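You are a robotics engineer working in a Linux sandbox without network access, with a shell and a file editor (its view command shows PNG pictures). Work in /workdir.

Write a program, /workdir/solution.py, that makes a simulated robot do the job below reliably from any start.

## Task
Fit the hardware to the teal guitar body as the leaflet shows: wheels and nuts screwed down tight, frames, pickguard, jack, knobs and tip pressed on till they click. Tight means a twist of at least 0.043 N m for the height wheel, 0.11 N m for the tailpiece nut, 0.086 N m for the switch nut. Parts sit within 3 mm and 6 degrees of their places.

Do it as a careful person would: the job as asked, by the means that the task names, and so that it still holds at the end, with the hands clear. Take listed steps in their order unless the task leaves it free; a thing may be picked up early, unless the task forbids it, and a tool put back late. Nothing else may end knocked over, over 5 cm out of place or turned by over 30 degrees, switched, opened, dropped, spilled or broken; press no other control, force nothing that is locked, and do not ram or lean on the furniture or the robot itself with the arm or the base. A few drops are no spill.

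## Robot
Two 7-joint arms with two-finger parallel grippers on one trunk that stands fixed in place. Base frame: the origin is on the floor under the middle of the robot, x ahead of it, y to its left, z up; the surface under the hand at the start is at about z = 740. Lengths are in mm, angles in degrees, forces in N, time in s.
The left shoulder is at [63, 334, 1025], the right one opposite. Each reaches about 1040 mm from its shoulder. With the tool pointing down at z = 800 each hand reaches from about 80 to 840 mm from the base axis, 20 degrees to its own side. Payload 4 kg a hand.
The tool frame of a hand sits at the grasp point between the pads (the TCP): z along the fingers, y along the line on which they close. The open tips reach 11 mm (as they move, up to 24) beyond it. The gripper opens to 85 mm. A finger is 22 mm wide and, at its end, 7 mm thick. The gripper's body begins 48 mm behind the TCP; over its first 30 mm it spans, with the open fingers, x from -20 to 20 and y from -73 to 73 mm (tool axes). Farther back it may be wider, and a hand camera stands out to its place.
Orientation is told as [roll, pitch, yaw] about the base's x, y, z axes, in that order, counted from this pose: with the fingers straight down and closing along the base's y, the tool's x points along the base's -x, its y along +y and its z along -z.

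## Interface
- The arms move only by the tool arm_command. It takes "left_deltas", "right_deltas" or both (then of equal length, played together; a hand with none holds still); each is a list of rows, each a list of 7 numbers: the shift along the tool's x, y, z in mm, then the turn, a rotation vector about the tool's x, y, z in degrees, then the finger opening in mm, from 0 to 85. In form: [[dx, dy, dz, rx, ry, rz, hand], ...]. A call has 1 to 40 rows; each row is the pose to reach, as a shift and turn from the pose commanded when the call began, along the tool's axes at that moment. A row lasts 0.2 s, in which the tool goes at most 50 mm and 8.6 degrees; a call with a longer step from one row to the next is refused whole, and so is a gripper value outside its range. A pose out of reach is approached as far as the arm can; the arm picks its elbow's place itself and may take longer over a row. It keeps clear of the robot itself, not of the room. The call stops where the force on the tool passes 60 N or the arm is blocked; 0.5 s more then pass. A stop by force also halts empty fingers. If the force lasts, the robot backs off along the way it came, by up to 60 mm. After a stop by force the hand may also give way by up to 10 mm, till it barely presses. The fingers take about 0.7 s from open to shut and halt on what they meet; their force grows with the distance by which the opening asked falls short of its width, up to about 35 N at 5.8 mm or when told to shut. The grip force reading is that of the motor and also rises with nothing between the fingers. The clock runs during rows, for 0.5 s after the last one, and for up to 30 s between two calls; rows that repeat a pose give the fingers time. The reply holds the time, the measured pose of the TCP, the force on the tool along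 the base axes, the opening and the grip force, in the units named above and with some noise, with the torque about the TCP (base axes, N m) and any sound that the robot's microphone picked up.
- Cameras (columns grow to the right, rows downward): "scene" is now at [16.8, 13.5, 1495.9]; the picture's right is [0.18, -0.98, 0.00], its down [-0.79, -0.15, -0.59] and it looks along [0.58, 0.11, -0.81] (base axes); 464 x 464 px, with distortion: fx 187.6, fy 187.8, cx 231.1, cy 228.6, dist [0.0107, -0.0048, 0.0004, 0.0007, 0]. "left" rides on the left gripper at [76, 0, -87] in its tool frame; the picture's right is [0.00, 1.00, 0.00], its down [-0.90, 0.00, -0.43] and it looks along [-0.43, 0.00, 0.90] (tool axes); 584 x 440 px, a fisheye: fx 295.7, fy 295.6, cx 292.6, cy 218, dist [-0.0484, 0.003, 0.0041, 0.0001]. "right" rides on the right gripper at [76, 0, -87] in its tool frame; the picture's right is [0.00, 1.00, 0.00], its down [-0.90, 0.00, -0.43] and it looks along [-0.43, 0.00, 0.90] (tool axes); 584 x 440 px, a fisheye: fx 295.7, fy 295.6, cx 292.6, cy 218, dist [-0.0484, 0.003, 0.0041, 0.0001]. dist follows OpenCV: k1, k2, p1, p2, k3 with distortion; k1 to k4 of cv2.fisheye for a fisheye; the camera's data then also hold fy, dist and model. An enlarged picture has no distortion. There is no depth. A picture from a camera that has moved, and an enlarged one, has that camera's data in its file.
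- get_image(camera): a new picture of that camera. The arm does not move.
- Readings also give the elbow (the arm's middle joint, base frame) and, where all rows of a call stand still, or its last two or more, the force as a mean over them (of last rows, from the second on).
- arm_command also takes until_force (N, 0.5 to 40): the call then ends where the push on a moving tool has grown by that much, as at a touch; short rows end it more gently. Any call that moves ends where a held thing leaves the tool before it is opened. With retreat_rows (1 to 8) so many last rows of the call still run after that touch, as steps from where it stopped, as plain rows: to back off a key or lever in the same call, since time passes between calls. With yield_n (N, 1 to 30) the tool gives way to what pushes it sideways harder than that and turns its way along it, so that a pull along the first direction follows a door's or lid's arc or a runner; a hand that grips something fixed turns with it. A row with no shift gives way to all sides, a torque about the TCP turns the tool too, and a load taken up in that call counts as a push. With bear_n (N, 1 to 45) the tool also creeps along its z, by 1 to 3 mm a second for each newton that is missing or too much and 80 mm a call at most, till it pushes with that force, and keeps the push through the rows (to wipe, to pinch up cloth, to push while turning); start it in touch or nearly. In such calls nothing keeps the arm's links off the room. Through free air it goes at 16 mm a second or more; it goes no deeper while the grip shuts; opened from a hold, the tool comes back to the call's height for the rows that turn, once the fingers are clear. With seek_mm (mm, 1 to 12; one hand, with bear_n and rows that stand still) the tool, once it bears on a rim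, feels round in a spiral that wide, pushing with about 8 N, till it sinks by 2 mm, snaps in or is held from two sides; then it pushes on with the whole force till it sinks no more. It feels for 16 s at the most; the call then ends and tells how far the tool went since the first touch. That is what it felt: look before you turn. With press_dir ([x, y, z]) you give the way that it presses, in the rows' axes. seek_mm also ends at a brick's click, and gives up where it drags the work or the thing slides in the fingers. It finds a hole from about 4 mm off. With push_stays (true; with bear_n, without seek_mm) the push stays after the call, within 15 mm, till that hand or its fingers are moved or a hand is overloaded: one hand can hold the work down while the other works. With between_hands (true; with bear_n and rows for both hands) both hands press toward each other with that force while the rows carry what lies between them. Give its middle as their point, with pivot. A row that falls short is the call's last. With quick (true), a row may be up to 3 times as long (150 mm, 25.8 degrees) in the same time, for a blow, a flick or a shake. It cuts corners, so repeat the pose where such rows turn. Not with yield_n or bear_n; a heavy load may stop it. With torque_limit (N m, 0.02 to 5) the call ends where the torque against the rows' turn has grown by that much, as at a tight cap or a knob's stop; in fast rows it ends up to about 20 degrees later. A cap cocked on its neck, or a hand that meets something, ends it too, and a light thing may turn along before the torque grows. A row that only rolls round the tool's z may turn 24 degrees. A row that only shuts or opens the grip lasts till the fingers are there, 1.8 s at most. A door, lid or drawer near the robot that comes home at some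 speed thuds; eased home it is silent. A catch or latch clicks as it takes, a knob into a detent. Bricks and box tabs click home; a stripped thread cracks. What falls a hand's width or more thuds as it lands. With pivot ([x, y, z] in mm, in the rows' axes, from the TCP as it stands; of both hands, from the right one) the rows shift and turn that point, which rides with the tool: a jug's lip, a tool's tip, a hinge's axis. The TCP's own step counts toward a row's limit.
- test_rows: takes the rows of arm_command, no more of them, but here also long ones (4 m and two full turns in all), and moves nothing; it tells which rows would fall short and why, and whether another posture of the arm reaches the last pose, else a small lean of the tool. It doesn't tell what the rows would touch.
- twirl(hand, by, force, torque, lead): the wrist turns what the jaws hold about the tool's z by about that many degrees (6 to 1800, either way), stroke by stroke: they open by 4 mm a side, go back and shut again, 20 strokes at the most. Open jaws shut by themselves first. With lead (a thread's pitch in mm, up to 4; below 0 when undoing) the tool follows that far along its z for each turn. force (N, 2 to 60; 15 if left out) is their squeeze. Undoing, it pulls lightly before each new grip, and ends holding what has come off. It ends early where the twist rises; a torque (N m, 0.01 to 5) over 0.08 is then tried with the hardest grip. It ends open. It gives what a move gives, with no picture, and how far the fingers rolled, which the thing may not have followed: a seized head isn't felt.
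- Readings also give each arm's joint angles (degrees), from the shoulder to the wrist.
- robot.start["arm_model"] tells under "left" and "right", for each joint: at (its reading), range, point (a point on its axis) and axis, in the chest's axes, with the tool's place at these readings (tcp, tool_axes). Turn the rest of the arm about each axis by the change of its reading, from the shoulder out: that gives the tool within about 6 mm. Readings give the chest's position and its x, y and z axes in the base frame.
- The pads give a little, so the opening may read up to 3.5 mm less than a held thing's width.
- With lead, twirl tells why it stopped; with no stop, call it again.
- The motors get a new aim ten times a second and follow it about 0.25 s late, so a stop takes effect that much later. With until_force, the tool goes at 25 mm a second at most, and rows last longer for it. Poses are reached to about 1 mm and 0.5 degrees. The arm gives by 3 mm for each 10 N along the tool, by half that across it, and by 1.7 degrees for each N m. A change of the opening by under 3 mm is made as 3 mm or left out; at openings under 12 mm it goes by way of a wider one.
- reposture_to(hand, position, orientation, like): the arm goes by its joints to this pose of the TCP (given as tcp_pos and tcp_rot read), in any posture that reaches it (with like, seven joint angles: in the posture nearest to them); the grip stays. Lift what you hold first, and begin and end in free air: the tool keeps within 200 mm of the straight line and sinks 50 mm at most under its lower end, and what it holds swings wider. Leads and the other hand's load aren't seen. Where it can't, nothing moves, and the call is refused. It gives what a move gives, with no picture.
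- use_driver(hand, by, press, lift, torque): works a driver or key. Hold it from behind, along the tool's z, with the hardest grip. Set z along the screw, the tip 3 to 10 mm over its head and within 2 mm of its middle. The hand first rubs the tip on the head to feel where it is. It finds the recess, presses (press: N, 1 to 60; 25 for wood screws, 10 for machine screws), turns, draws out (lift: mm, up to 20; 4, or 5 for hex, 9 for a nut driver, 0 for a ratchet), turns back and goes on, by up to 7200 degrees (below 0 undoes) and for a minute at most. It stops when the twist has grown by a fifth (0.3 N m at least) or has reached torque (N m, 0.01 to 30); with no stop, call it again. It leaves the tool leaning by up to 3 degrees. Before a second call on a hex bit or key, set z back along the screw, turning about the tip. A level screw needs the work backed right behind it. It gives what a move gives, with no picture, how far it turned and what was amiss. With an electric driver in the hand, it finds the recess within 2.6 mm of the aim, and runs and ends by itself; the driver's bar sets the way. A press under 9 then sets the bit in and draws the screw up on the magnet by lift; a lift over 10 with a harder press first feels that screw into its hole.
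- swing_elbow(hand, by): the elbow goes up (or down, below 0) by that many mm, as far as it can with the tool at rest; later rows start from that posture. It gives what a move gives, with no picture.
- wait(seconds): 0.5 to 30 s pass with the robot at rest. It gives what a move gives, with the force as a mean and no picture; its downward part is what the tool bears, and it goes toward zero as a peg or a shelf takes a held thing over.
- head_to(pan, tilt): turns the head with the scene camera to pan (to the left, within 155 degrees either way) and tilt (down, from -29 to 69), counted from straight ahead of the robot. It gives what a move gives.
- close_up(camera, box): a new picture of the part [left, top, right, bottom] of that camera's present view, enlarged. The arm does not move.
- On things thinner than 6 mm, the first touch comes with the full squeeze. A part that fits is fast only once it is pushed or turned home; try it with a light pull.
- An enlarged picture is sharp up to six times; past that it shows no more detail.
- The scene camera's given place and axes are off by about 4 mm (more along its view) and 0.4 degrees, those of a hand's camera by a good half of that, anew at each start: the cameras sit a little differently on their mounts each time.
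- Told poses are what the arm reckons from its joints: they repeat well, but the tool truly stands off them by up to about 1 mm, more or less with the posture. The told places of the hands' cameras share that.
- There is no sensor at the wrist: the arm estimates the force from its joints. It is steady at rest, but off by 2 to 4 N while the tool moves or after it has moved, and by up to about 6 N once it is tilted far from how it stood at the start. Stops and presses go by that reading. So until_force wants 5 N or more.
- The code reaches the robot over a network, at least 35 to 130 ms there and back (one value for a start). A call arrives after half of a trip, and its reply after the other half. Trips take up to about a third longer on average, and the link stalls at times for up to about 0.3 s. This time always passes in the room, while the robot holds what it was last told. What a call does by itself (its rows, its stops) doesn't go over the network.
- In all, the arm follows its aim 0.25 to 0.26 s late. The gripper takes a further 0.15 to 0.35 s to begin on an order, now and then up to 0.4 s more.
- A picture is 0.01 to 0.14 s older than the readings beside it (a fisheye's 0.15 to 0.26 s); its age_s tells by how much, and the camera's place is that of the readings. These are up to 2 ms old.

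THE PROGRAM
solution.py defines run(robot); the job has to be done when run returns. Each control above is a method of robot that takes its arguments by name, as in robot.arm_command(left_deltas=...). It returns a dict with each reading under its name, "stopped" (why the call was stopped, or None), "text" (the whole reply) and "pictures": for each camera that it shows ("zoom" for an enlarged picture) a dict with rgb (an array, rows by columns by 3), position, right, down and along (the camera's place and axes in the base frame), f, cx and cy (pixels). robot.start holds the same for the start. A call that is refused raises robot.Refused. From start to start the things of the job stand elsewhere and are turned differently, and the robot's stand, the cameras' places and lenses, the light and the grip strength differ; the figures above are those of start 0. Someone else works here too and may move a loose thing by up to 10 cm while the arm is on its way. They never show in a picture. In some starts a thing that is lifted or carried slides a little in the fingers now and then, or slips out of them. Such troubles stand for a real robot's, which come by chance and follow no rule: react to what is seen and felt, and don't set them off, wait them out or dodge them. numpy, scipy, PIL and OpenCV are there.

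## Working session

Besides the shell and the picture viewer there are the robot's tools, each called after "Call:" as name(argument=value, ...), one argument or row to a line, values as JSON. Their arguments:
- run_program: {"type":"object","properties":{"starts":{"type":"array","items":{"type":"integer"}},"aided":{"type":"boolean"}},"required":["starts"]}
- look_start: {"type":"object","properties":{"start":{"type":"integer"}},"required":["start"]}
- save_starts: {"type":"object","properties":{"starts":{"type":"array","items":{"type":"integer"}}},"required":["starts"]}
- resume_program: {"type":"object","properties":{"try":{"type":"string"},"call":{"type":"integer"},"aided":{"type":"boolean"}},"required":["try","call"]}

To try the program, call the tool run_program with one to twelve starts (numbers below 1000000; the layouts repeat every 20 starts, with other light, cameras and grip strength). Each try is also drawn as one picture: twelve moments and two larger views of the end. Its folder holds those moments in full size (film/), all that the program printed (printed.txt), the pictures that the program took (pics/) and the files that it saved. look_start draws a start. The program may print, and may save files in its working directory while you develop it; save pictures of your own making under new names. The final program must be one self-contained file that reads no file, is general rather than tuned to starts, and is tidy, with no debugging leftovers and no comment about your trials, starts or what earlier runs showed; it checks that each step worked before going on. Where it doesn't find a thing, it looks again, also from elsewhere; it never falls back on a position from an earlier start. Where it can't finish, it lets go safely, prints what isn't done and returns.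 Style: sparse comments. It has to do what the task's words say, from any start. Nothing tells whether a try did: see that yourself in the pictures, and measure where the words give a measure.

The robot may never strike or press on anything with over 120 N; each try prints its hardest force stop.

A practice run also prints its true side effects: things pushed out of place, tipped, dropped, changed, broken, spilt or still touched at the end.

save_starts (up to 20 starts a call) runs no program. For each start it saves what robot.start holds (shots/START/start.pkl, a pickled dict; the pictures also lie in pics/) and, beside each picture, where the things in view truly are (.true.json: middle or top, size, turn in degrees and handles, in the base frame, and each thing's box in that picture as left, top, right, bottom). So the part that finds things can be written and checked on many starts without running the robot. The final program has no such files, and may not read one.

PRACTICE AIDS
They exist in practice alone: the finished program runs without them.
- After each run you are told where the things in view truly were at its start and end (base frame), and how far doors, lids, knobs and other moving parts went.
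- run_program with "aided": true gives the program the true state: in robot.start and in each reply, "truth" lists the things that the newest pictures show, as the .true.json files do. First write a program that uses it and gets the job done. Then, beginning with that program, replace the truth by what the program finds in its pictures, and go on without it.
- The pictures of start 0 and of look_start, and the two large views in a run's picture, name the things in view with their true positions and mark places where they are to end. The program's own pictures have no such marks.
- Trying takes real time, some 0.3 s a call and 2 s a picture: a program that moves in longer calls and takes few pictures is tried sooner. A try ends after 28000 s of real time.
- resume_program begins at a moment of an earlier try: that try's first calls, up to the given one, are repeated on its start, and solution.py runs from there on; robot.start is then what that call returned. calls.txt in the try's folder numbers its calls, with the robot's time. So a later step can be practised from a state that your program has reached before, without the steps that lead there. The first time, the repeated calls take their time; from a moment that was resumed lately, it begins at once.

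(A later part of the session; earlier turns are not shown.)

```bash
cd /workdir/dev; head -c 29000 p5_job.py
```

```text
# ---------------------------------------------------------------- looking

class Looker:
    """Moves the hands about the bench and finds out what is where."""

    def __init__(self, robot):
        self.robot, self.bench, self.heard = robot, Bench(), []
        self.arms = [Arm(robot, side, self.heard) for side in ("right", "left")]
        self.shifts = itertools.cycle([(0, 0), (40, 30), (-40, -50), (50, -40), (-30, 60)])

    def travel(self, arm, goal, opening=None):
        for other in self.arms:
            if other is not arm and goal is not arm.home:
                self.park(other)
        frames = self.bench.way(arm, goal, opening or 0)
        arm.follow(frames + [goal], opening)

    def park(self, arm):
        if norm(arm.frame[:3, 3] - arm.home[:3, 3]) > 30:
            self.travel(arm, arm.home)
        if arm.tangled():
            arm.untangle()

    def overlook(self, middle, height, arms=None):
        options = [(*self.bench.vantage(arm, middle, height), arm) for arm in arms or self.arms]
        _, hand, arm = min(options, key=lambda option: option[0] + norm(option[2].frame[:3, 3] - middle) / 30)
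        if hand is not None:
            self.travel(arm, hand, None if arm.load else 85)
            return arm

    def head_plan(self, middle, half, grain):
        lens = self.robot.get_image(camera="scene")["pictures"]["scene"]
        picture = enlarge(self.robot, "scene", lens, told_camera(lens), patch(middle, half))
        return Plan(picture, told_camera(picture), middle, half, grain)

    def find_body(self):
        for pan, tilt in ((0, 54), (25, 50), (-25, 50)):
            self.robot.head_to(pan=pan, tilt=tilt)
            plan = self.head_plan(np.array([*540 * heading(pan + 6), TABLE + BODY_HEIGHT]), (330, 430), 1.25)
            teal = np.float32((plan.tone[..., 1] < -0.25) & plan.valid)[::4, ::4] - 0.25
            guesses = []
            for yaw in range(0, 360, 5):
                stamp = np.zeros((105, 105), np.float32)
                cv2.fillPoly(stamp, [np.int32(carry(pose(yaw=yaw), at_height(OUTLINE, 0))[:, 1::-1] / 5 + 52.5)], 1)
                cover = cv2.filter2D(teal, -1, stamp, borderType=cv2.BORDER_CONSTANT) / stamp.sum()
                guesses.append((cover.max(), pose(plan.spot(4 * np.argwhere(cover == cover.max())[0]), yaw)))
            cover, guess = best_of(guesses)
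            shape = self.bench.shape().rim(OUTLINE, -1.5)
            score, guess = plan.scan(shape, swung(guess, range(-10, 11)), 30, 2.5)[0]
            if cover > 0.35 and score > 0.3:
                self.bench.body = fit([(plan, shape)], guess, [5, 5, 0, 0, 0, 3], (4, 2, 2))[0]
                return
        raise Setback("the guitar body was not found")

    def find_leaflet(self):
        behind = raised(self.bench.body, -BODY_HEIGHT) @ pose([250, 0, 0])
        plan = self.head_plan(carry(behind, [50, 0, 130]), (330, 400), 1.5)
        shape = leaflet_shape()
        frames = [behind @ pose([*shift, 0], yaw) for shift in grid((-60, -20, 20, 60), range(-120, 121, 40))
                  for yaw in range(-21, 22, 2)]
        guess = plan.scan(shape, frames, 24, 4.5)[0][1]
        self.bench.leaflet = fit([(plan, shape)], guess, [9, 9, 0, 0, 0, 3], (6, 4, 3, 2))[0]

    def remeasure(self, shape, frame, height, arms=None):
        """The frame of a large thing as a hand sees it from above, or None."""
        arm = self.overlook(frame[:3, 3], height, arms)
        if arm:
            plan = arm.look(frame[:3, 3], 330, 0.9, zoom=False)
            score, guess = plan.scan(shape, swung(frame, range(-30, 31)), 105, 2.7)[0]
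            if score > 0.35:
                return fit([(plan, shape)], guess, [5, 5, 0, 0, 0, 3], (3, 2, 1.5, 1.5))[0]

    def overlook_body(self, arms=None):
        body = self.remeasure(self.bench.shape().rim(OUTLINE, -1.5), self.bench.body, 270, arms)
        if body is None:
            raise Setback("the guitar body was lost from sight")
        self.bench.body = body

    def glance(self):
        return self.head_plan(carry(self.bench.mat, [60, 0, -BODY_HEIGHT]), (330, 640), 2)

    def sight_site(self, arm, site):
        """Measures the body afresh; gives its frame as told by the site's own edges."""
        bench, shape, at = self.bench, self.bench.shape(), np.array([*site.at, 0])
        level = pose([*carry(bench.body, at)[:2], TABLE + BODY_HEIGHT], yaw_of(bench.body))
        blockers = [(arm.load.kind.shape, arm.frame @ arm.load.frame)] if arm.load else []
        plan = arm.look(level[:3, 3] + 5 * UP, 90, 0.2, blockers=blockers)
        score, guess = best_of((score - 0.03 * abs(yaw), frame) for yaw in (0, -1, 1)
                               for score, frame in plan.scan(shape, [level @ pose(yaw=yaw) @ pose(-at)], 6, 0.6))
        if score < 0.42:
            self.overlook_body([arm])
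            raise Setback("the body was not where it had been seen")
        bench.body = fit([(plan, shape)], guess, [3, 3, 0.3, 0.05, 0.05, 0.5], about=at)[0]
        slack = [1, 1, 0, 0, 0, 0.5 * bool(site.kind.period)]
        return fit([(plan, bench.marks(site))], bench.body, slack, (1, 0.6, 0.4, 0.3), about=at)[0]

    def examine(self, arm, guess):
        """Takes a close look at a supposed part; gives the part that lies there, or None."""
        bench, kind, middle = self.bench, guess.kind, guess.middle()
        upset, floor = kind in bench.upset, (bench.floor if kind.large else bench.level)(middle)
        rivals = [(other, other.rests[0]) for other in dict.fromkeys(site.kind for site in STEPS[len(bench.fitted):])
                  if not (other is kind or other.period or kind.period)]
        rivals += [(kind, rest) for rest in kind.rests if upset]
        distance = norm(carry(arm.frame, arm.mount[:3, 3]) - middle)
        plan = arm.look(middle, 1.1 * max(kind.radius, RING.radius) + 12, max(kind.grain, distance / 1800))
        sways = np.arange(-3, 4) * 60 / kind.radius if kind.period or guess.tilt() else [0]
        options = [(kind, [frame @ pose(-middle) @ guess.frame for frame in swung(pose(middle), sways)])]
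        for rival, rest in rivals:
            spot = plan.spot(plan.cell(middle), floor + Part(rival, rest).middle()[2])
            options.append((rival, rival.turns(pose([*spot[:2], floor], bearing_of(guess.frame[:, 0])), rest, 1.2)))
        found, bumps = [], around(bench.bumps(guess), middle, kind.radius + 25)
        favour = min(0.08, 0.02 * len(bench.tried)) * (guess in bench.loose)
        for n, (rival, frames) in enumerate(options):
            score, frame = plan.scan(rival.shape, frames, 8 + 4 * upset, 0.5 + rival.radius / 150)[0]
            part = Part(rival, frame)
            roving = upset and rival is kind and part.covers(*bumps)
            if n or not roving:
                slack = [3, 3, 0.1, 0, 0, 3 * bool(kind.period or part.tilt())]
                found.append((score + favour * (n == 0) - part.handicap(), part, slack))
            if roving and score > 0.3:
                score, part = part.perched(plan)
                if part.middle()[2] > bench.floor(part.middle()) - 2 and part.skin()[:, 2].min() > TABLE - 5:
                    score -= part.handicap() + (0.05 if kind.large else 0.08)
                    found.append((score + favour * (n == 0), part, [3] * 6))
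        for score, part, slack in cheapest_first(found)[::-1]:
            least = part.kind.match - 0.05 * bool(part.tilt()) - 0.13 * (upset and guess in bench.loose)
            score += 0.1 * bench.novelty(part)
            if score > least and part.kind.tint(*part.tone(plan)) and plan.shows(part.middle()[None]).all():
                shape = Shape().join(part.kind.shape, part.frame)
                shift, support = fit([(plan, shape)], pose(), slack, about=part.middle())
                part.frame = shift @ part.frame
                part.trust = np.mean([score, support.mean(), support.min()]) + bench.credit(part)
                if not part.tilt():
                    part.paleness = np.dot(part.tone(plan), [1, 0, 3])
                return part

    def lack(self, kind, trust=SURE):
        """How many parts of a kind are not accounted for."""
        parts = self.bench.loose + self.bench.mounted() + [arm.load for arm in self.arms if arm.load]
        return sum(site.kind is kind for site in STEPS) - sum(part.kind is kind and part.trust > trust for part in parts)

    def accept(self, part):
        """Notes a find. Of two on one spot, and of more than the kit has, the least trusted one is dropped."""
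        bench = self.bench
        if part and not bench.taken(part):
            fellows = [other for other in bench.loose if other.kind is part.kind]
            twins = [other for other in fellows if other.covers(part.middle())]
            bench.loose.append(part)
            if twins or self.lack(part.kind, -np.inf) < 0:
                bench.loose.remove(min([part, *(twins or fellows)], key=lambda other: other.trust))

    def hints(self, plan, kind, tiles):
        """Yields (score, part) for the likeliest places of a kind in a wide view."""
        bench, upset = self.bench, kind in self.bench.upset
        for tile, rest in itertools.product(tiles, kind.rests if upset else kind.rests[:1]):
            floors = [bench.floor(tile + shift) for shift in grid((-50, 0, 50), (-50, 0, 50))]
            for level in (TABLE, TABLE + BODY_HEIGHT)[:1 + upset]:
                if any(abs(floor - level) < 9 for floor in floors):
                    for score, frame in plan.scan(kind.outline, kind.turns(pose([*tile, level]), rest, 3.8), 50, 1.6):
                        middle = Part(kind, frame).middle()
                        rise = bench.floor(middle) - level
                        if score > 0.22 and abs(rise) < 9 and not bench.screens(middle, plan.eye):
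                            part = Part(kind, raised(frame, rise))
                            yield score + bench.credit(part) - part.handicap(), part

    def scout(self, arm, middle, half, kinds, least):
        """Looks a stretch of the bench over for parts of these kinds."""
        bench = self.bench
        plan = arm.look(middle, np.add(half, 90), 0.8, zoom=False)
        plan.blockers = []
        tiles = middle[:2] + grid(*(np.arange(50 - size, size, 100) for size in half))
        for kind in sorted(filter(self.lack, kinds), key=lambda kind: -kind.radius):
            met, patience = [part for part in bench.loose if part.kind is kind and part.trust > SURE], 2
            patience += 3 * (kind in bench.upset)
            for score, hint in cheapest_first(self.hints(plan, kind, tiles))[::-1]:
                if score < least or not (patience and self.lack(kind)):
                    break
                if not bench.taken(hint) and not any(other.covers(hint.middle()) for other in met):
                    part = self.examine(arm, hint)
                    self.accept(part)
                    met.append(hint)
                    patience -= part not in bench.loose

    def sweep(self, kinds, least):
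        shift = next(self.shifts)
        for x, y in ((-85, -400), (215, -400), (215, 0), (-85, 0), (-85, 400), (215, 400)):
            middle = carry(self.bench.mat, [x + shift[0], y + shift[1], -BODY_HEIGHT])
            arm = any(map(self.lack, kinds)) and self.overlook(middle, 380)
            if arm:
                self.scout(arm, middle, (150, 200), kinds, least)

    def seek(self, lost, site):
        """Looks for a part round the place where it last was; it may have fallen right into its own."""
        bench, kind, middle = self.bench, lost.kind, np.array([*lost.middle()[:2], TABLE])
        for arm in self.arms:
            self.park(arm)
        bench.after = self.glance()
        self.overlook_body()
        placed = Part(kind, bench.body @ site.frame(site.caught))
        arm = self.overlook(middle, 300)
        if arm:
            if bench.novelty(placed) > 0.3 and norm(placed.middle() - middle) < 130:
                self.accept(self.examine(arm, placed))
            self.scout(arm, middle, (150, 150), [kind], 0.33)
        for part in [part for part in bench.loose if part.kind is kind]:
            if min(part.distance(bench.body @ site.frame(height)) for height in (site.caught, site.seat)) < 3.5:
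                bench.loose.remove(part)
                bench.placed = Part(kind, site.frame(site.caught))

    def survey(self):
        bench = self.bench
        for arm in self.arms[::-1]:
            self.park(arm)
        self.find_body()
        self.find_leaflet()
        bench.mat = bench.body
        bench.before = [self.glance()]
        for arm in self.arms[::-1]:
            for x, y in ((0, 330), (-60, 260), (0, 100), (80, 380)):
                if self.overlook(carry(bench.body, [x, y * arm.sign, 0]), 280, [arm]) and arm.calibrate():
                    break
        leaflet = self.remeasure(leaflet_shape().only(lambda point: point[2] < 100), bench.leaflet, 380)
        bench.leaflet = bench.leaflet if leaflet is None else leaflet
        self.overlook_body()
        bench.mat = bench.body
        self.sweep(KINDS, 0.5)
        self.sweep([kind for kind in KINDS if self.lack(kind, 0.36)], 0.33)
        for part in bench.loose:
            bench.origins.append(Part(part.kind, part.frame))
            part.trust += 0.2


# ---------------------------------------------------------------- the job

ATTEMPTS = 12
NUDGES = [np.sqrt(k) * heading(137.5 * k - 105) * [0.42, 0.3] + [0.2, 0] for k in range(16)]


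class Fitter(Looker):
    def choose(self, site):
        """The arm and the loose part that suit a site best; one that fell on the body goes first."""
        bench, kind = self.bench, site.kind
        self.sweep([kind], 0.33)
        parts = [part for part in bench.loose if part.kind is kind]
        if kind is PICKUP:  # the cream one comes first
            parts = [] if self.lack(kind, -np.inf) else [max(parts, key=lambda part: part.paleness)]
        options = [(bench.grasp(arm, part, site)[0] + norm(arm.frame[:3, 3] - part.middle()) / 150
                    - bench.floor(part.middle()), arm, part) for part in parts for arm in self.arms]
        for cost, arm, part in cheapest_first(options):
            if cost < np.inf:
                return arm, part
        for part in parts:
            bench.refute(part)
        raise Setback(f"no hand can get at the {kind.name}" if parts else f"the {kind.name} was not found")

    def pick(self, arm, part, site):
        bench, kind = self.bench, part.kind
        _, hold, width, opening = bench.grasp(arm, part, site)
        bench.tried.append(part.frame @ hold)
        self.travel(arm, part.frame @ hold @ pose(APPROACH * UP), opening)
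        if bench.floor(part.middle()) < TABLE + 9:
            bench.before[1:] = [self.glance()]
        found = self.examine(arm, part)
        if not (found and found.kind is kind and norm(found.middle() - part.middle()) < 6
                and angle_between(found.frame, part.frame) < 12):
            bench.refute(part)
            self.accept(found)
            arm.lost = part if self.lack(kind) else None
            raise Setback(f"the {kind.name} was not where it had been seen")
        part.frame = found.frame
        hand = part.frame @ hold
        arm.move(hand @ pose([0, 0, 26]), step=25)
        if arm.feel(hand, 9, 4) and arm.frame[2, 3] > hand[2, 3] + 2:
            raise Setback(f"the fingers met something beside the {kind.name}")
        arm.fingers(0)
        if abs(arm.width - width) > 4:
            bench.refute(part)
            arm.lost = part
            raise Setback(f"the fingers did not close on the {kind.name}")
        bench.loose.remove(part)
        bench.tried.clear()
        held = inverse(arm.frame) @ part.frame
        held[1, 3] = inverse(hold)[1, 3]
        arm.load, arm.span = Part(kind, held), width
        arm.load.ready = tilt_of(part.frame) < (45 if kind.large else 3)
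        arm.move(raised(arm.aim, 12), step=12)

    def sight_load(self, arm):
        """Measures how the part sits in the fingers, where it may have slid or swung."""
        kind, hand = arm.load.kind, arm.frame
        shape, middle = Shape().join(kind.shape, arm.load.frame), arm.load.middle()
        plan = arm.look(carry(hand, middle), kind.radius + 14, kind.grain)
        pads, hand = pose([0, 0, 3 - tip_depth(arm.span)]), arm.frame

        def moved(*spans):
            return [raised(hand, z) @ pads @ pose(axes=turn(angles)) @ inverse(pads)
                    for z, *angles in itertools.product(*spans)]

        slides = np.arange(-10.5, 5, 1.5)
        guesses = [(0, [hand], 1.5, [2, 1, 0.2, 0.3, 0.5, 1])]
        if kind.period:
            guesses += [(0.06, moved(slides, [0], range(-24, 25, 3), [0]), 6, [3] * 6),
                        (0.06, moved([0], range(-15, 16, 3), range(-6, 7, 3), range(-8, 9)), 6, [3] * 6)]
        else:  # the tilt of a small round part hardly shows, so it takes strong evidence
            guesses += [(0.02 if kind.large else 0.1, moved(slides, [0], [0], [0]), 1.5, [1, 1, 3, 0.3, 0.5, 1]),
                        (0.2, moved(slides, [0], range(-40, 41, 5), [0]), 6, [3, 1, 3, 0.3, 5, 1])]
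        _, frame, slack = best_of((score - handicap, frame, slack) for handicap, frames, reach, slack in guesses
                                  for score, frame in plan.scan(shape, frames, reach, 0.5))
        frame = fit([(plan, shape)], frame, slack, about=middle)[0]
        arm.load.frame = inverse(hand) @ frame @ arm.load.frame

    def release(self, arm):
        load, arm.load = arm.load, None
        arm.fingers(arm.span + 7)
        return Part(load.kind, arm.frame @ load.frame)

    def upright_arm(self, site, preferred):
        """An arm that reaches a site with its fingers straight down."""
        place = carry(self.bench.body, [*site.at, 0])[:2]
        return min(self.arms, key=lambda arm: max(norm(place - arm.shoulder[:2]), 695) - (arm is preferred))

    def lay(self, arm, frame):
        hand = frame @ inverse(arm.load.frame)
        self.travel(arm, raised(hand, 30))
        arm.move(raised(hand, 12), step=15)
        arm.feel(raised(hand, -16), 6, 1.2)
        part = Part(self.release(arm).kind, frame)
        self.bench.loose.append(part)
        self.bench.upset.add(part.kind)
        arm.move(arm.aim @ pose([0, 0, 40]), step=20)
        if part.kind.slender and part.tilt():
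            self.roll_over(arm, part)

    def roll_over(self, arm, part):
        """Tips a slender part onto its next face by stroking its upper edge with the shut fingertips."""
        kind, middle = part.kind, part.middle()
        ground = pose([*middle[:2], self.bench.floor(middle)], bearing_of(part.frame[:3, 0]))
        _, reach, height = carry(inverse(ground), part.skin()).max(0)
        if kind is BRIDGE and part.tilt() > 90:  # it rocks on its saddles, so a push will do
            path = [(y - 18, height - 4 + np.clip(y / 3 - 1, 0, 4)) for y in range(0, 25, 3)]
        else:
            path = [(reach + 2.5 + y, z - 1.5) for z, y in height * heading(np.arange(0, 61, 10))]
        stroke = [pose(carry(ground, [0, y, z + tip_depth(0)]), yaw_of(arm.aim)) for y, z in path]
        arm.move(raised(stroke[0], 20), 0)
        arm.send(between(arm.aim, stroke[0], 4) + stroke, until_force=15)
        part.frame = ground @ pose([0, reach + height / 2, 0]) @ kind.rest(90 * (part.tilt() > 90))
        arm.move(raised(arm.aim, 40), step=20)

    def landings(self, arm):
        """Yields the frames on the ground that the load may be left at: its rests, and last as it is held."""
        load, kind = arm.load, arm.load.kind
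        for tilt in kind.tilts[:kind.tilts.index(Part(kind, arm.frame @ load.frame).tilt()) + 1]:
            rest, twins = kind.rest(tilt), swung(load.frame, range(0, 360, kind.period or 15))
            load.frame = min(twins, key=lambda held: tilt_of(rest @ inverse(held)))
            yield rest
        yield pose([*-load.middle()[:2], -lowest(pose(), arm.boxes(0))]) @ load.frame

    def lodgings(self, arm, taker):
        """Yields frames at which the load can be set down in reach of the taker, upright and near ones first."""
        bench, kind = self.bench, arm.load.kind
        bounds, spots = bench.bounds()
        spots = spots[bounds.query(spots)[0] > min(kind.radius, 30) + 12]
        spots = sorted(spots, key=lambda spot: norm(spot - arm.frame[:2, 3]) / 4 + sum(
            max(0, abs(norm(spot - other.shoulder[:2]) - 500) - 150) for other in (arm, taker)))
        for rest in self.landings(arm):
            toppled = tilt_of(rest) > 1
            margin = 10 + kind.width * (kind.slender and toppled)
            for spot in spots[:20] + spots[20::1 + len(spots) // 60]:
                frames = [frame @ rest for frame in swung(pose([*spot, bench.floor(spot)]), range(0, 360, 15))]
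                frames = [frame for frame in frames if bounds.query(carry(frame, kind.skin)[:, :2])[0].min() > margin]
                frames = frames and bench.settings(arm, arm.load, arm.span, frames, drop=kind.stand)
                yield from frames[::3] if kind.period or toppled else frames[:1]

    def set_down(self, arm, site):
        """Leaves the load where a hand can take it better."""
        taker = self.upright_arm(site, arm)
        for frame in self.lodgings(arm, taker):
            part = Part(site.kind, frame)
            if self.bench.grasp(taker, part, site)[0] < (DETOUR if part.tilt() else 10):
                return self.lay(arm, frame)
        self.unload(arm)

    def unload(self, arm):
        """Sets down what a hand still holds, if need be right below it."""
        if arm.load:
            for frame in self.lodgings(arm, arm):
                return self.lay(arm, frame)
            arm.feel(raised(arm.aim, TABLE - arm.aim[2, 3]), 6, 3)
            arm.lost = self.release(arm)
            raise Setback(f"there was no room for the {arm.lost.kind.name}")

    def insert(self, arm, site):
        """Slides the load into its place and lets go."""
        bench, hover = self.bench, max(site.entry + 20, 38)
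        spot = inverse(bench.body) @ bench.seatings(arm, arm.load, arm.span, site)[0]

        def hand(body, height, nudge=(0, 0)):
            frame = body @ raised(spot, height - site.caught) @ inverse(arm.load.frame)
            return pose(turn([0, 0, yaw_of(frame)]) @ [*nudge, 0]) @ frame

        self.heard.clear()
        self.travel(arm, bench.peek(arm, hand(bench.body, hover), site))
        body = self.sight_site(arm, site)
        arm.move(hand(body, hover), step=25)
        self.sight_load(arm)
        for nudge in NUDGES:
            arm.move(hand(body, site.entry + 4, nudge), step=15)
            arm.feel(hand(body, site.caught - 5, nudge), 7, 1.4)
            height = (inverse(body) @ arm.frame @ arm.load.frame)[2, 3]
            if height < site.seat - 2.5:
                break
            if height < site.caught + min(2.5, (site.entry - site.caught) / 2):
                bench.placed = Part(self.release(arm).kind, spot)
                return
            arm.move(raised(arm.aim, site.entry + 5 - height), step=10)
        arm.load.ready = bool(site.kind.stand)  # a thin part is hard to pick up again
        raise Setback(f"the {site.kind.name} did not slide into its place")

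    def press(self, arm, site):
        """Presses a part home from above with the fingertips."""
        kind, body = site.kind, self.bench.body
        yaw = yaw_of(inverse(body) @ arm.aim)
        yaw = site.yaw + 180 * round((yaw - site.yaw) / 180) if kind.period else yaw
        touch = body @ pose([*site.at, site.caught + kind.height - kind.boss + tip_depth(kind.thumbs)], yaw)
        push = np.array([*-0.3 * arm.outward(touch[:3, 3]), -1])  # a pressing arm gives outward as well as up
        over = pose(-5 * push) @ touch
        arm.move(raised(arm.aim, over[2, 3] + 3 - arm.aim[2, 3]), step=12)
        arm.move(over, kind.thumbs)
        for force in (30, 40):
            arm.feel(pose(33 * push) @ touch, force, 1.5)
            arm.send(between(arm.aim, over, 10) + [over])
            if self.heard[-1:] in (["snap"], ["click"]):
                return
        placed = self.bench.placed
        if not placed.ready:  # after a second failure it is taken out and fitted anew
            self.bench.loose.append(Part(kind, body @ placed.frame))
            self.bench.placed = None
        placed.ready = False
        raise Setback(f"the {kind.name} did not click")

    def screw(self, arm, site):
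        """Turns a wheel or nut down stroke by stroke, till it resists with more than the twist asked."""
        kind = site.kind
        axis = self.bench.body @ pose([*site.at, site.seat + kind.grip + 0.3 + tip_depth(kind.width)])
        if kind is NUT:  # the tailpiece's bar leaves room only for short strokes with the fingers' edges
            holds, angles = swung(pose([6.5 * np.sign(site.at[0]), 0, 0]), (0, 180)), np.linspace(25, -25, 3)
        else:
            holds, angles = swung(pose(), range(0, 360, 15)), np.linspace(105, -105, 10)
        hold = min(holds, key=lambda hold: arm.strain(axis @ hold))
        wide, shut = kind.width + 7, kind.width - site.squeeze

        def hand(angle):
            return axis @ pose(yaw=angle) @ hold

        def wind(path, openings, **options):
            if arm.send([hand(angle) for angle in path], openings, touching=True, **options):
                raise Setback(f"the hand met something while turning the {kind.name}")

        def resistance(angle):
            wind(angle - np.array([0, 4, 7, 10]), 0)
            gripped = arm.twist(axis[:3, 3])
            arm.fingers(wide)
            return gripped - arm.twist(axis[:3, 3])

        above = raised(hand(angles[1]), 24)
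        clear = raised(arm.aim, above[2, 3] - arm.aim[2, 3])
        arm.follow(between(arm.aim, clear, 12) + arm.route(clear, above, 12) + [above], wide)
        if arm.feel(hand(angles[1]), 9, 4):
            raise Setback(f"the fingers met something beside the {kind.name}")
        wind(angles[[0, 0]], wide, quick=True)
        cycle, grips = [*angles, *angles[::-1]], [shut] * len(angles) + [wide] * len(angles)
        lead, placed = site.pitch * np.ptp(angles) / 360, self.bench.placed
        strokes, twists = round((placed.frame[2, 3] - site.seat) / lead), []
        for _ in range(10):
            while strokes > 0:
                count = min(strokes, 40 // len(cycle))
                wind(cycle * count, grips * count, quick=True)
                strokes, twists = strokes - count, []
                placed.frame[2, 3] = max(site.seat, placed.frame[2, 3] - count * lead)
            # The twist that the fingers keep up depends on how they lie on the facets.
            twists = twists[-4:] + [resistance(angles[0] - 10 * k) for k in range(4)]
            if len(twists) == 8 and np.mean(twists) > 0.06 and sorted(twists)[-2] > site.twist + 0.02:
                return
            wind(angles[0] - np.array([20, 0]), wide, quick=True)
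            strokes = 0 if np.mean(twists[-4:]) > 0.04 else int(220 / np.ptp(angles))
        raise Setback(f"the {kind.name} did not get tight")

    def sees_placed(self, arm, site):
        bench, kind, frame = self.bench, site.kind, self.bench.placed.frame
        frames = [bench.body @ raised(frame, rise) for rise in (0, site.seat - frame[2, 3])]
        plan = arm.look(Part(kind, frames[0]).middle(), kind.radius + 14, kind.grain,
                        blockers=[(bench.shape().block(MAT, -40, 0), bench.body)])
        return plan.scan(kind.shape, frames, 3, 0.5 + kind.radius / 150)[0][0] > 0.55

    def visit(self, arm, site):
        """Goes over a part that is not fastened yet, and makes sure that it is still there."""
        bench, kind = self.bench, site.kind
        self.travel(arm, min(swung(bench.body @ site.frame(85), (0, 180)), key=arm.effort), max(40, kind.width + 7))
        if not self.sees_placed(arm, site):
            arm.lost, bench.placed = Part(kind, bench.body @ bench.placed.frame), None
            raise Setback(f"the {kind.name} has left its place")
        self.sight_site(arm, site)

    def deliver(self, site):
        for _ in range(6):
            arm = next((arm for arm in self.arms if arm.load), None)
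            if not arm:
                arm, part = self.choose(site)
                self.pick(arm, part, site)
            if arm.load.ready and self.bench.seatings(arm, arm.load, arm.span, site):
                self.insert(arm, site)
                return arm
            self.set_down(arm, site)
        raise Setback(f"the {site.kind.name} cannot be held the way that its place needs")

    def resume(self, site):
        self.overlook_body()
        place = carry(self.bench.body, [*site.at, 0])
        arm = self.upright_arm(site, min(self.arms, key=lambda arm: norm(arm.frame[:3, 3] - place)))
        self.visit(arm, site)
        return arm

    def fasten(self, arm, site):
        bench, kind 
```

```bash
cd /workdir/dev; tail -c 2300 p5_job.py; echo ------; cat hook.py; echo -----; cat mk.sh; echo ----; cat x6.py
```

```text
(arm.frame[:3, 3] - place)))
        self.visit(arm, site)
        return arm

    def fasten(self, arm, site):
        bench, kind = self.bench, site.kind
        if (site.clicks or site.pitch) and self.upright_arm(site, arm) is not arm:
            arm = self.upright_arm(site, arm)
            self.visit(arm, site)
        if site.clicks:
            self.press(arm, site)
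        if site.pitch:
            self.screw(arm, site)
        bench.placed.frame[2, 3] = site.seat
        arm.move(raised(arm.aim, bench.body[2, 3] + 85 - arm.aim[2, 3]), max(arm.opening, kind.width + 7), step=20)
        if not self.sees_placed(arm, site):
            raise Setback(f"the {kind.name} is not seen in its place")
        bench.fitted, bench.placed = bench.mounted(), None

    def back_off(self, arm):
        if self.bench.mat is not None and arm.frame[2, 3] < self.bench.floor(arm.frame[:3, 3]) + 70:
            if not arm.load:
                arm.fingers(arm.width + 7)
            arm.move(raised(arm.aim, 40), step=15)

    def recover(self, site):
        for arm in self.arms:
            self.back_off(arm)
            if arm.lost:
                self.seek(arm.lost, site)
                arm.lost = None
            if arm.tangled() and not arm.load:
                self.park(arm)

    def complete(self, site):
        for _ in range(ATTEMPTS):
            try:
                self.recover(site)
                return self.fasten(self.resume(site) if self.bench.placed else self.deliver(site), site)
            except (Setback, self.robot.Refused) as setback:
                trouble = setback
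                self.bench.upset.add(site.kind)
        raise trouble

    def work(self):
        self.survey()
        for site in STEPS:
            self.complete(site)


def run(robot):
    fitter = Fitter(robot)
    tidying = [functools.partial(action, arm)
               for action in (fitter.unload, fitter.back_off, fitter.park) for arm in fitter.arms]
    for stage in (fitter.work, *tidying):
        try:
            stage()
        except (Setback, robot.Refused) as setback:
            print(f"Stopped: {setback}.")
    left = [site.kind.name for site in STEPS[len(fitter.bench.fitted):]]
    print(f"Not fitted: {', '.join(left)}." if left else "All the hardware is fitted.")
------
exec(open('/workdir/dev/dbg.py').read())
import traceback, copyreg
IMS=[]; LOOKS=[]; CUR={}; DEPTH=[0]
SH={id(k.shape):k.name for k in KINDS[::-1]}
def rel(f): return f'{f[:3,3]} {turn_of(f)}'
def flush_look():
    if CUR.get('plan') is not None:
        txt=f"{CUR['n']} {CUR['tag']} "+' '.join(f'{n[:3]}{n[-2:]}:{s:.2f}' for n,s in sorted(CUR['scores'],key=lambda x:-x[1])[:2])
        IMS.append(draw(CUR['plan'],CUR['items'][-1:] if CUR['tag']!='scout' else [(p.kind.shape,p.frame) for p in JOB.bench.loose],300,txt)); k=(len(IMS)-1)//24
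        sheet(IMS[k*24:],6,f'sheet{k}.jpg')
        if CUR['tag']!='scout': log('  LOOK',txt,*CUR['notes'])
        LOOKS.append({a:b for a,b in CUR.items() if a not in('plan','items')}); pickle.dump(LOOKS,open('looks.pkl','wb'))
    CUR.clear()
_init=Plan.__init__
def init(self,picture,camera,middle,half,grain,blockers=()):
    flush_look(); _init(self,picture,camera,middle,half,grain,blockers)
    tag=[f.name for f in traceback.extract_stack() if f.name not in('look','init','head_plan','w')][-1]
    arm=min(JOB.arms,key=lambda a:norm(a.frame[:3,3]-camera[:3,3]))
    CUR.update(plan=self,n=JOB.robot.n,tag=tag,scores=[],items=[],notes=[],pic={**picture,'rgb':cv2.imencode('.jpg',picture['rgb'],[1,97])[1]},args=(camera,middle,half,grain),hand=arm.frame,width=arm.width,body=JOB.bench.body,fits=[],load=arm.load and (arm.load.kind.name,arm.load.frame),fitted=[(p.kind.name,p.frame) for p in JOB.bench.mounted()])
Plan.__init__=init
_scan=Plan.scan
def scan(self,shape,frames,*a,**k):
    r=_scan(self,shape,frames,*a,**k)
    if CUR.get('plan') is self and CUR['tag']!='scout':
        if r[0][0]>=max([s for _,s in CUR['scores']],default=0): CUR['items'].append((shape,r[0][1]))
        CUR['scores'].append((SH.get(id(shape),'other'),r[0][0]))
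    return r
Plan.scan=scan
_fit=fit
def fit(sights,frame,*a,**k):
    r=_fit(sights,frame,*a,**k)
    if CUR.get('plan') is sights[-1][0]:
        CUR['items'].append((sights[-1][1],r[0])); CUR['fits'].append((SH.get(id(sights[-1][1]),'other'),r[0])); CUR['notes']=[f'fit {r[1].min():.2f}',rel(r[0])]
        if CUR['tag']=='examine': CUR['notes'][1:]=[]
    return r
fit.__name__='fit'
def show(x):
    if isinstance(x,Arm): return x.side
    if isinstance(x,Site): return f'{x.kind.name}@{tuple(map(float,x.at))}'
    if isinstance(x,Part): return f'{x.kind.name}{x.frame[:3,3].round(1)}'+(f'/{x.tilt()}/{np.degrees(np.arctan2(x.frame[1,0],x.frame[0,0])):.0f}' if x.tilt() else '')
    if isinstance(x,np.ndarray) and x.shape==(4,4): return rel(x)
    if isinstance(x,list): return ','.join(k.name for k in x if JOB.lack(k))[:60]
    if isinstance(x,tuple): return ' '.join(map(show,x))
    return str(x)
def trace(cls,name):
    if not hasattr(cls,name): return
    f=getattr(cls,name)
    def w(self,*a,**k):
        if name=='complete': save(self)
        if name not in QUIET and not (name=='sweep' and not any(map(self.lack,a[0]))): flush_look(); log('>',name,*map(show,a),f'[{time.time()-T0:.0f}s]')
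        try: r=f(self,*a,**k)
        except Exception as e:
            flush_look()
            if not getattr(e,'told',0): log('!!',name,repr(e)); e.told=1
            raise
        if name=='examine' and r: CUR['notes'].append(f"tone {np.array(r.tone(CUR['plan']))} trust {r.trust:.2f} nov {self.bench.novelty(r):.2f} slant {tilt_of(r.frame):.0f}"); CUR['fits'].append((r.kind.name,r.frame))
        flush_look()
        if name=='sight_load' and a[0].load: log('  HELD',rel(a[0].load.frame))
        if name=='examine': log('  EXAM',show(a[1]),'->',show(r))
        if name=='sight_site' and r is not None: log('  LOCAL',rel(inverse(self.bench.body@a[1].frame(0))@r@a[1].frame(0)))
        if name=='sight_site' and r is not None: SITE[:]=r,a[1]
        if name=='release': SITE.clear()
        if name=='release': log('  FOOT',rel(inverse(self.bench.body)@r.frame))
        if name=='fasten':
            B=self.bench.body; log('  TRUTH',[(t['name'],carry(inverse(B),t['centre']).round(1).tolist(),[round(z-787,1) for z in t['foot_top_z']],t['tilt'],t['yaw']) for t in NEW if t['name'] in NAMES and norm(carry(inverse(B),t['centre'])[:2]-a[1].at)<12])
        return r
    setattr(cls,name,w)
_tw=Arm.twist
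def twist(self,p):
    r=_tw(self,p)
    if self.opening>20: log('  TWIST',round(getattr(self,'last',0)-r,3))
    self.last=r; return r
Arm.twist=twist
_feel=Arm.feel
def foot(a): return (inverse(JOB.bench.body)@a.frame@a.load.frame)[:3,3]
def feel(self,*a):
    r=_feel(self,*a)
    if self.load and SITE:
        f=(inverse(SITE[0])@self.frame@self.load.frame)[:3,3]-[*SITE[1].at,0]; log('  FELT',SITE[1].kind.name.replace(' ','_'),self.side,*(turn([0,0,-yaw_of(inverse(SITE[0])@self.frame)])@f).round(2),round(f[2]-SITE[1].caught,1))
    return r
Arm.feel=feel
SITE=[]
QUIET=('examine','sight_load','sight_site','release','fasten','sees_placed')
for n in 'complete survey sweep scout seek pick set_down insert lay press screw resume visit'.split()+list(QUIET): trace(Fitter,n)
class Pk(pickle.Pickler):
    def persistent_id(s,o):
        if isinstance(o,Kind): return ('kind',o.name)
        if isinstance(o,Part): return ('part',o.kind.name,o.frame.tolist())
class Upk(pickle.Unpickler):
    def persistent_load(s,p):
        k=[k for k in KINDS if k.name==p[1]][0]
        return k if p[0]=='kind' else Part(k,np.array(p[2]))
def save(job):
    Pk(open(f'state{job.robot.n}.pkl','wb')).dump(({k:v for k,v in job.bench.__dict__.items() if k not in('before','after')},[{k:v for k,v in a.__dict__.items() if k!='robot'} for a in job.arms]))
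def restore(job,fn):
    b,arms=Upk(open(fn,'rb')).load(); job.bench=Bench(); job.bench.__dict__.update(b); job.arms=[]
    for d in arms: a=Arm.__new__(Arm); a.__dict__.update(d); a.robot=job.robot; job.arms.append(a)
def run(robot):
    global JOB,T0
    T0=time.time(); robot=Spy(robot)
    try:
        if robot.start['t']>0:
            JOB=Fitter.__new__(Fitter); JOB.robot=robot; restore(JOB,STATE); robot.n=int(STATE.split('state')[-1][:-4])
        else: JOB=Fitter(robot)
        MAIN(JOB); log('END OK')
    except Exception: log(traceback.format_exc()); print('FAILED')
    flush_look(); save(JOB); log('real',time.time()-T0,'fitted',len(JOB.bench.fitted),'missing',[k.name for k in KINDS if JOB.lack(k)])
ATTEMPTS=8; ONLY=range(99)
def MAIN(job):
    job.survey()
    for i,site in enumerate(STEPS):
        if i not in ONLY: continue
        try: job.complete(site)
        except Exception as e:
            log('SKIPPED',show(site),traceback.format_exc(limit=-2)); print('SKIPPED',show(site),e); put_away(job)
    put_away(job)
def put_away(job):
    job.bench.fitted,job.bench.placed=job.bench.mounted(),None
    for a in job.arms: a.lost=None
    for f in (job.unload,job.back_off,job.park):
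        for a in job.arms: f(a)
-----
#!/bin/sh
# mk.sh [extra python line ...] : dev build
cd /workdir/dev; cat p1_vision.py p2_models.py p3_arm.py p4_bench.py p5_job.py rec.py hook.py > ../solution.py
for l in "$@"; do printf '%s\n' "$l" >> ../solution.py; done
(cd /tmp && python3 /workdir/solution.py)
----
DROPS=[0]; RATE=1/14
_send=Arm.send
def send(self,frames,opening=None,touching=False,**o):
    if self.load and not o and DROPS[0]>0:
        for k,(a,f) in enumerate(zip([self.aim]+frames,frames)):
            if norm(a[:3,3]-f[:3,3])>3 and RNG.random()<RATE:
                DROPS[0]-=1; part,self.load=self.load,None
                fr=(frames+[frames[-1]]*3)[:k+3]
                _send(self,fr,[0]*k+[min(85,self.span+14)]*3)
                self.lost=Part(part.kind,self.frame@part.frame); log('DROP',show(self.lost),'rel',carry(inverse(JOB.bench.body),self.lost.frame[:3,3]).round())
                raise Setback('dropped')
    return _send(self,frames,opening,touching,**o)
Arm.send=send
_glance=Fitter.glance
def glance(self):
    r=_glance(self)
    if [a for a in self.arms if a.lost]: log('  SEEN',[(t['name'],t['centre'],t['tilt'],t['yaw']) for t in NEW if t['name'] in NAMES and 'centre' in t])
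    return r
Fitter.glance=glance
_complete=Fitter.complete
def complete(self,site): DROPS[0]=1; return _complete(self,site)
Fitter.complete=complete
for s in STEPS:
    if s.pitch: s.pitch,s.seat=0,s.caught
STEPS[3].caught=STEPS[3].seat=12.2
_MAIN=MAIN
def MAIN(job):
    global RNG
    RNG=np.random.default_rng(int(job.robot.start['pictures']['scene']['rgb'].sum())); _MAIN(job)
ATTEMPTS=8
```

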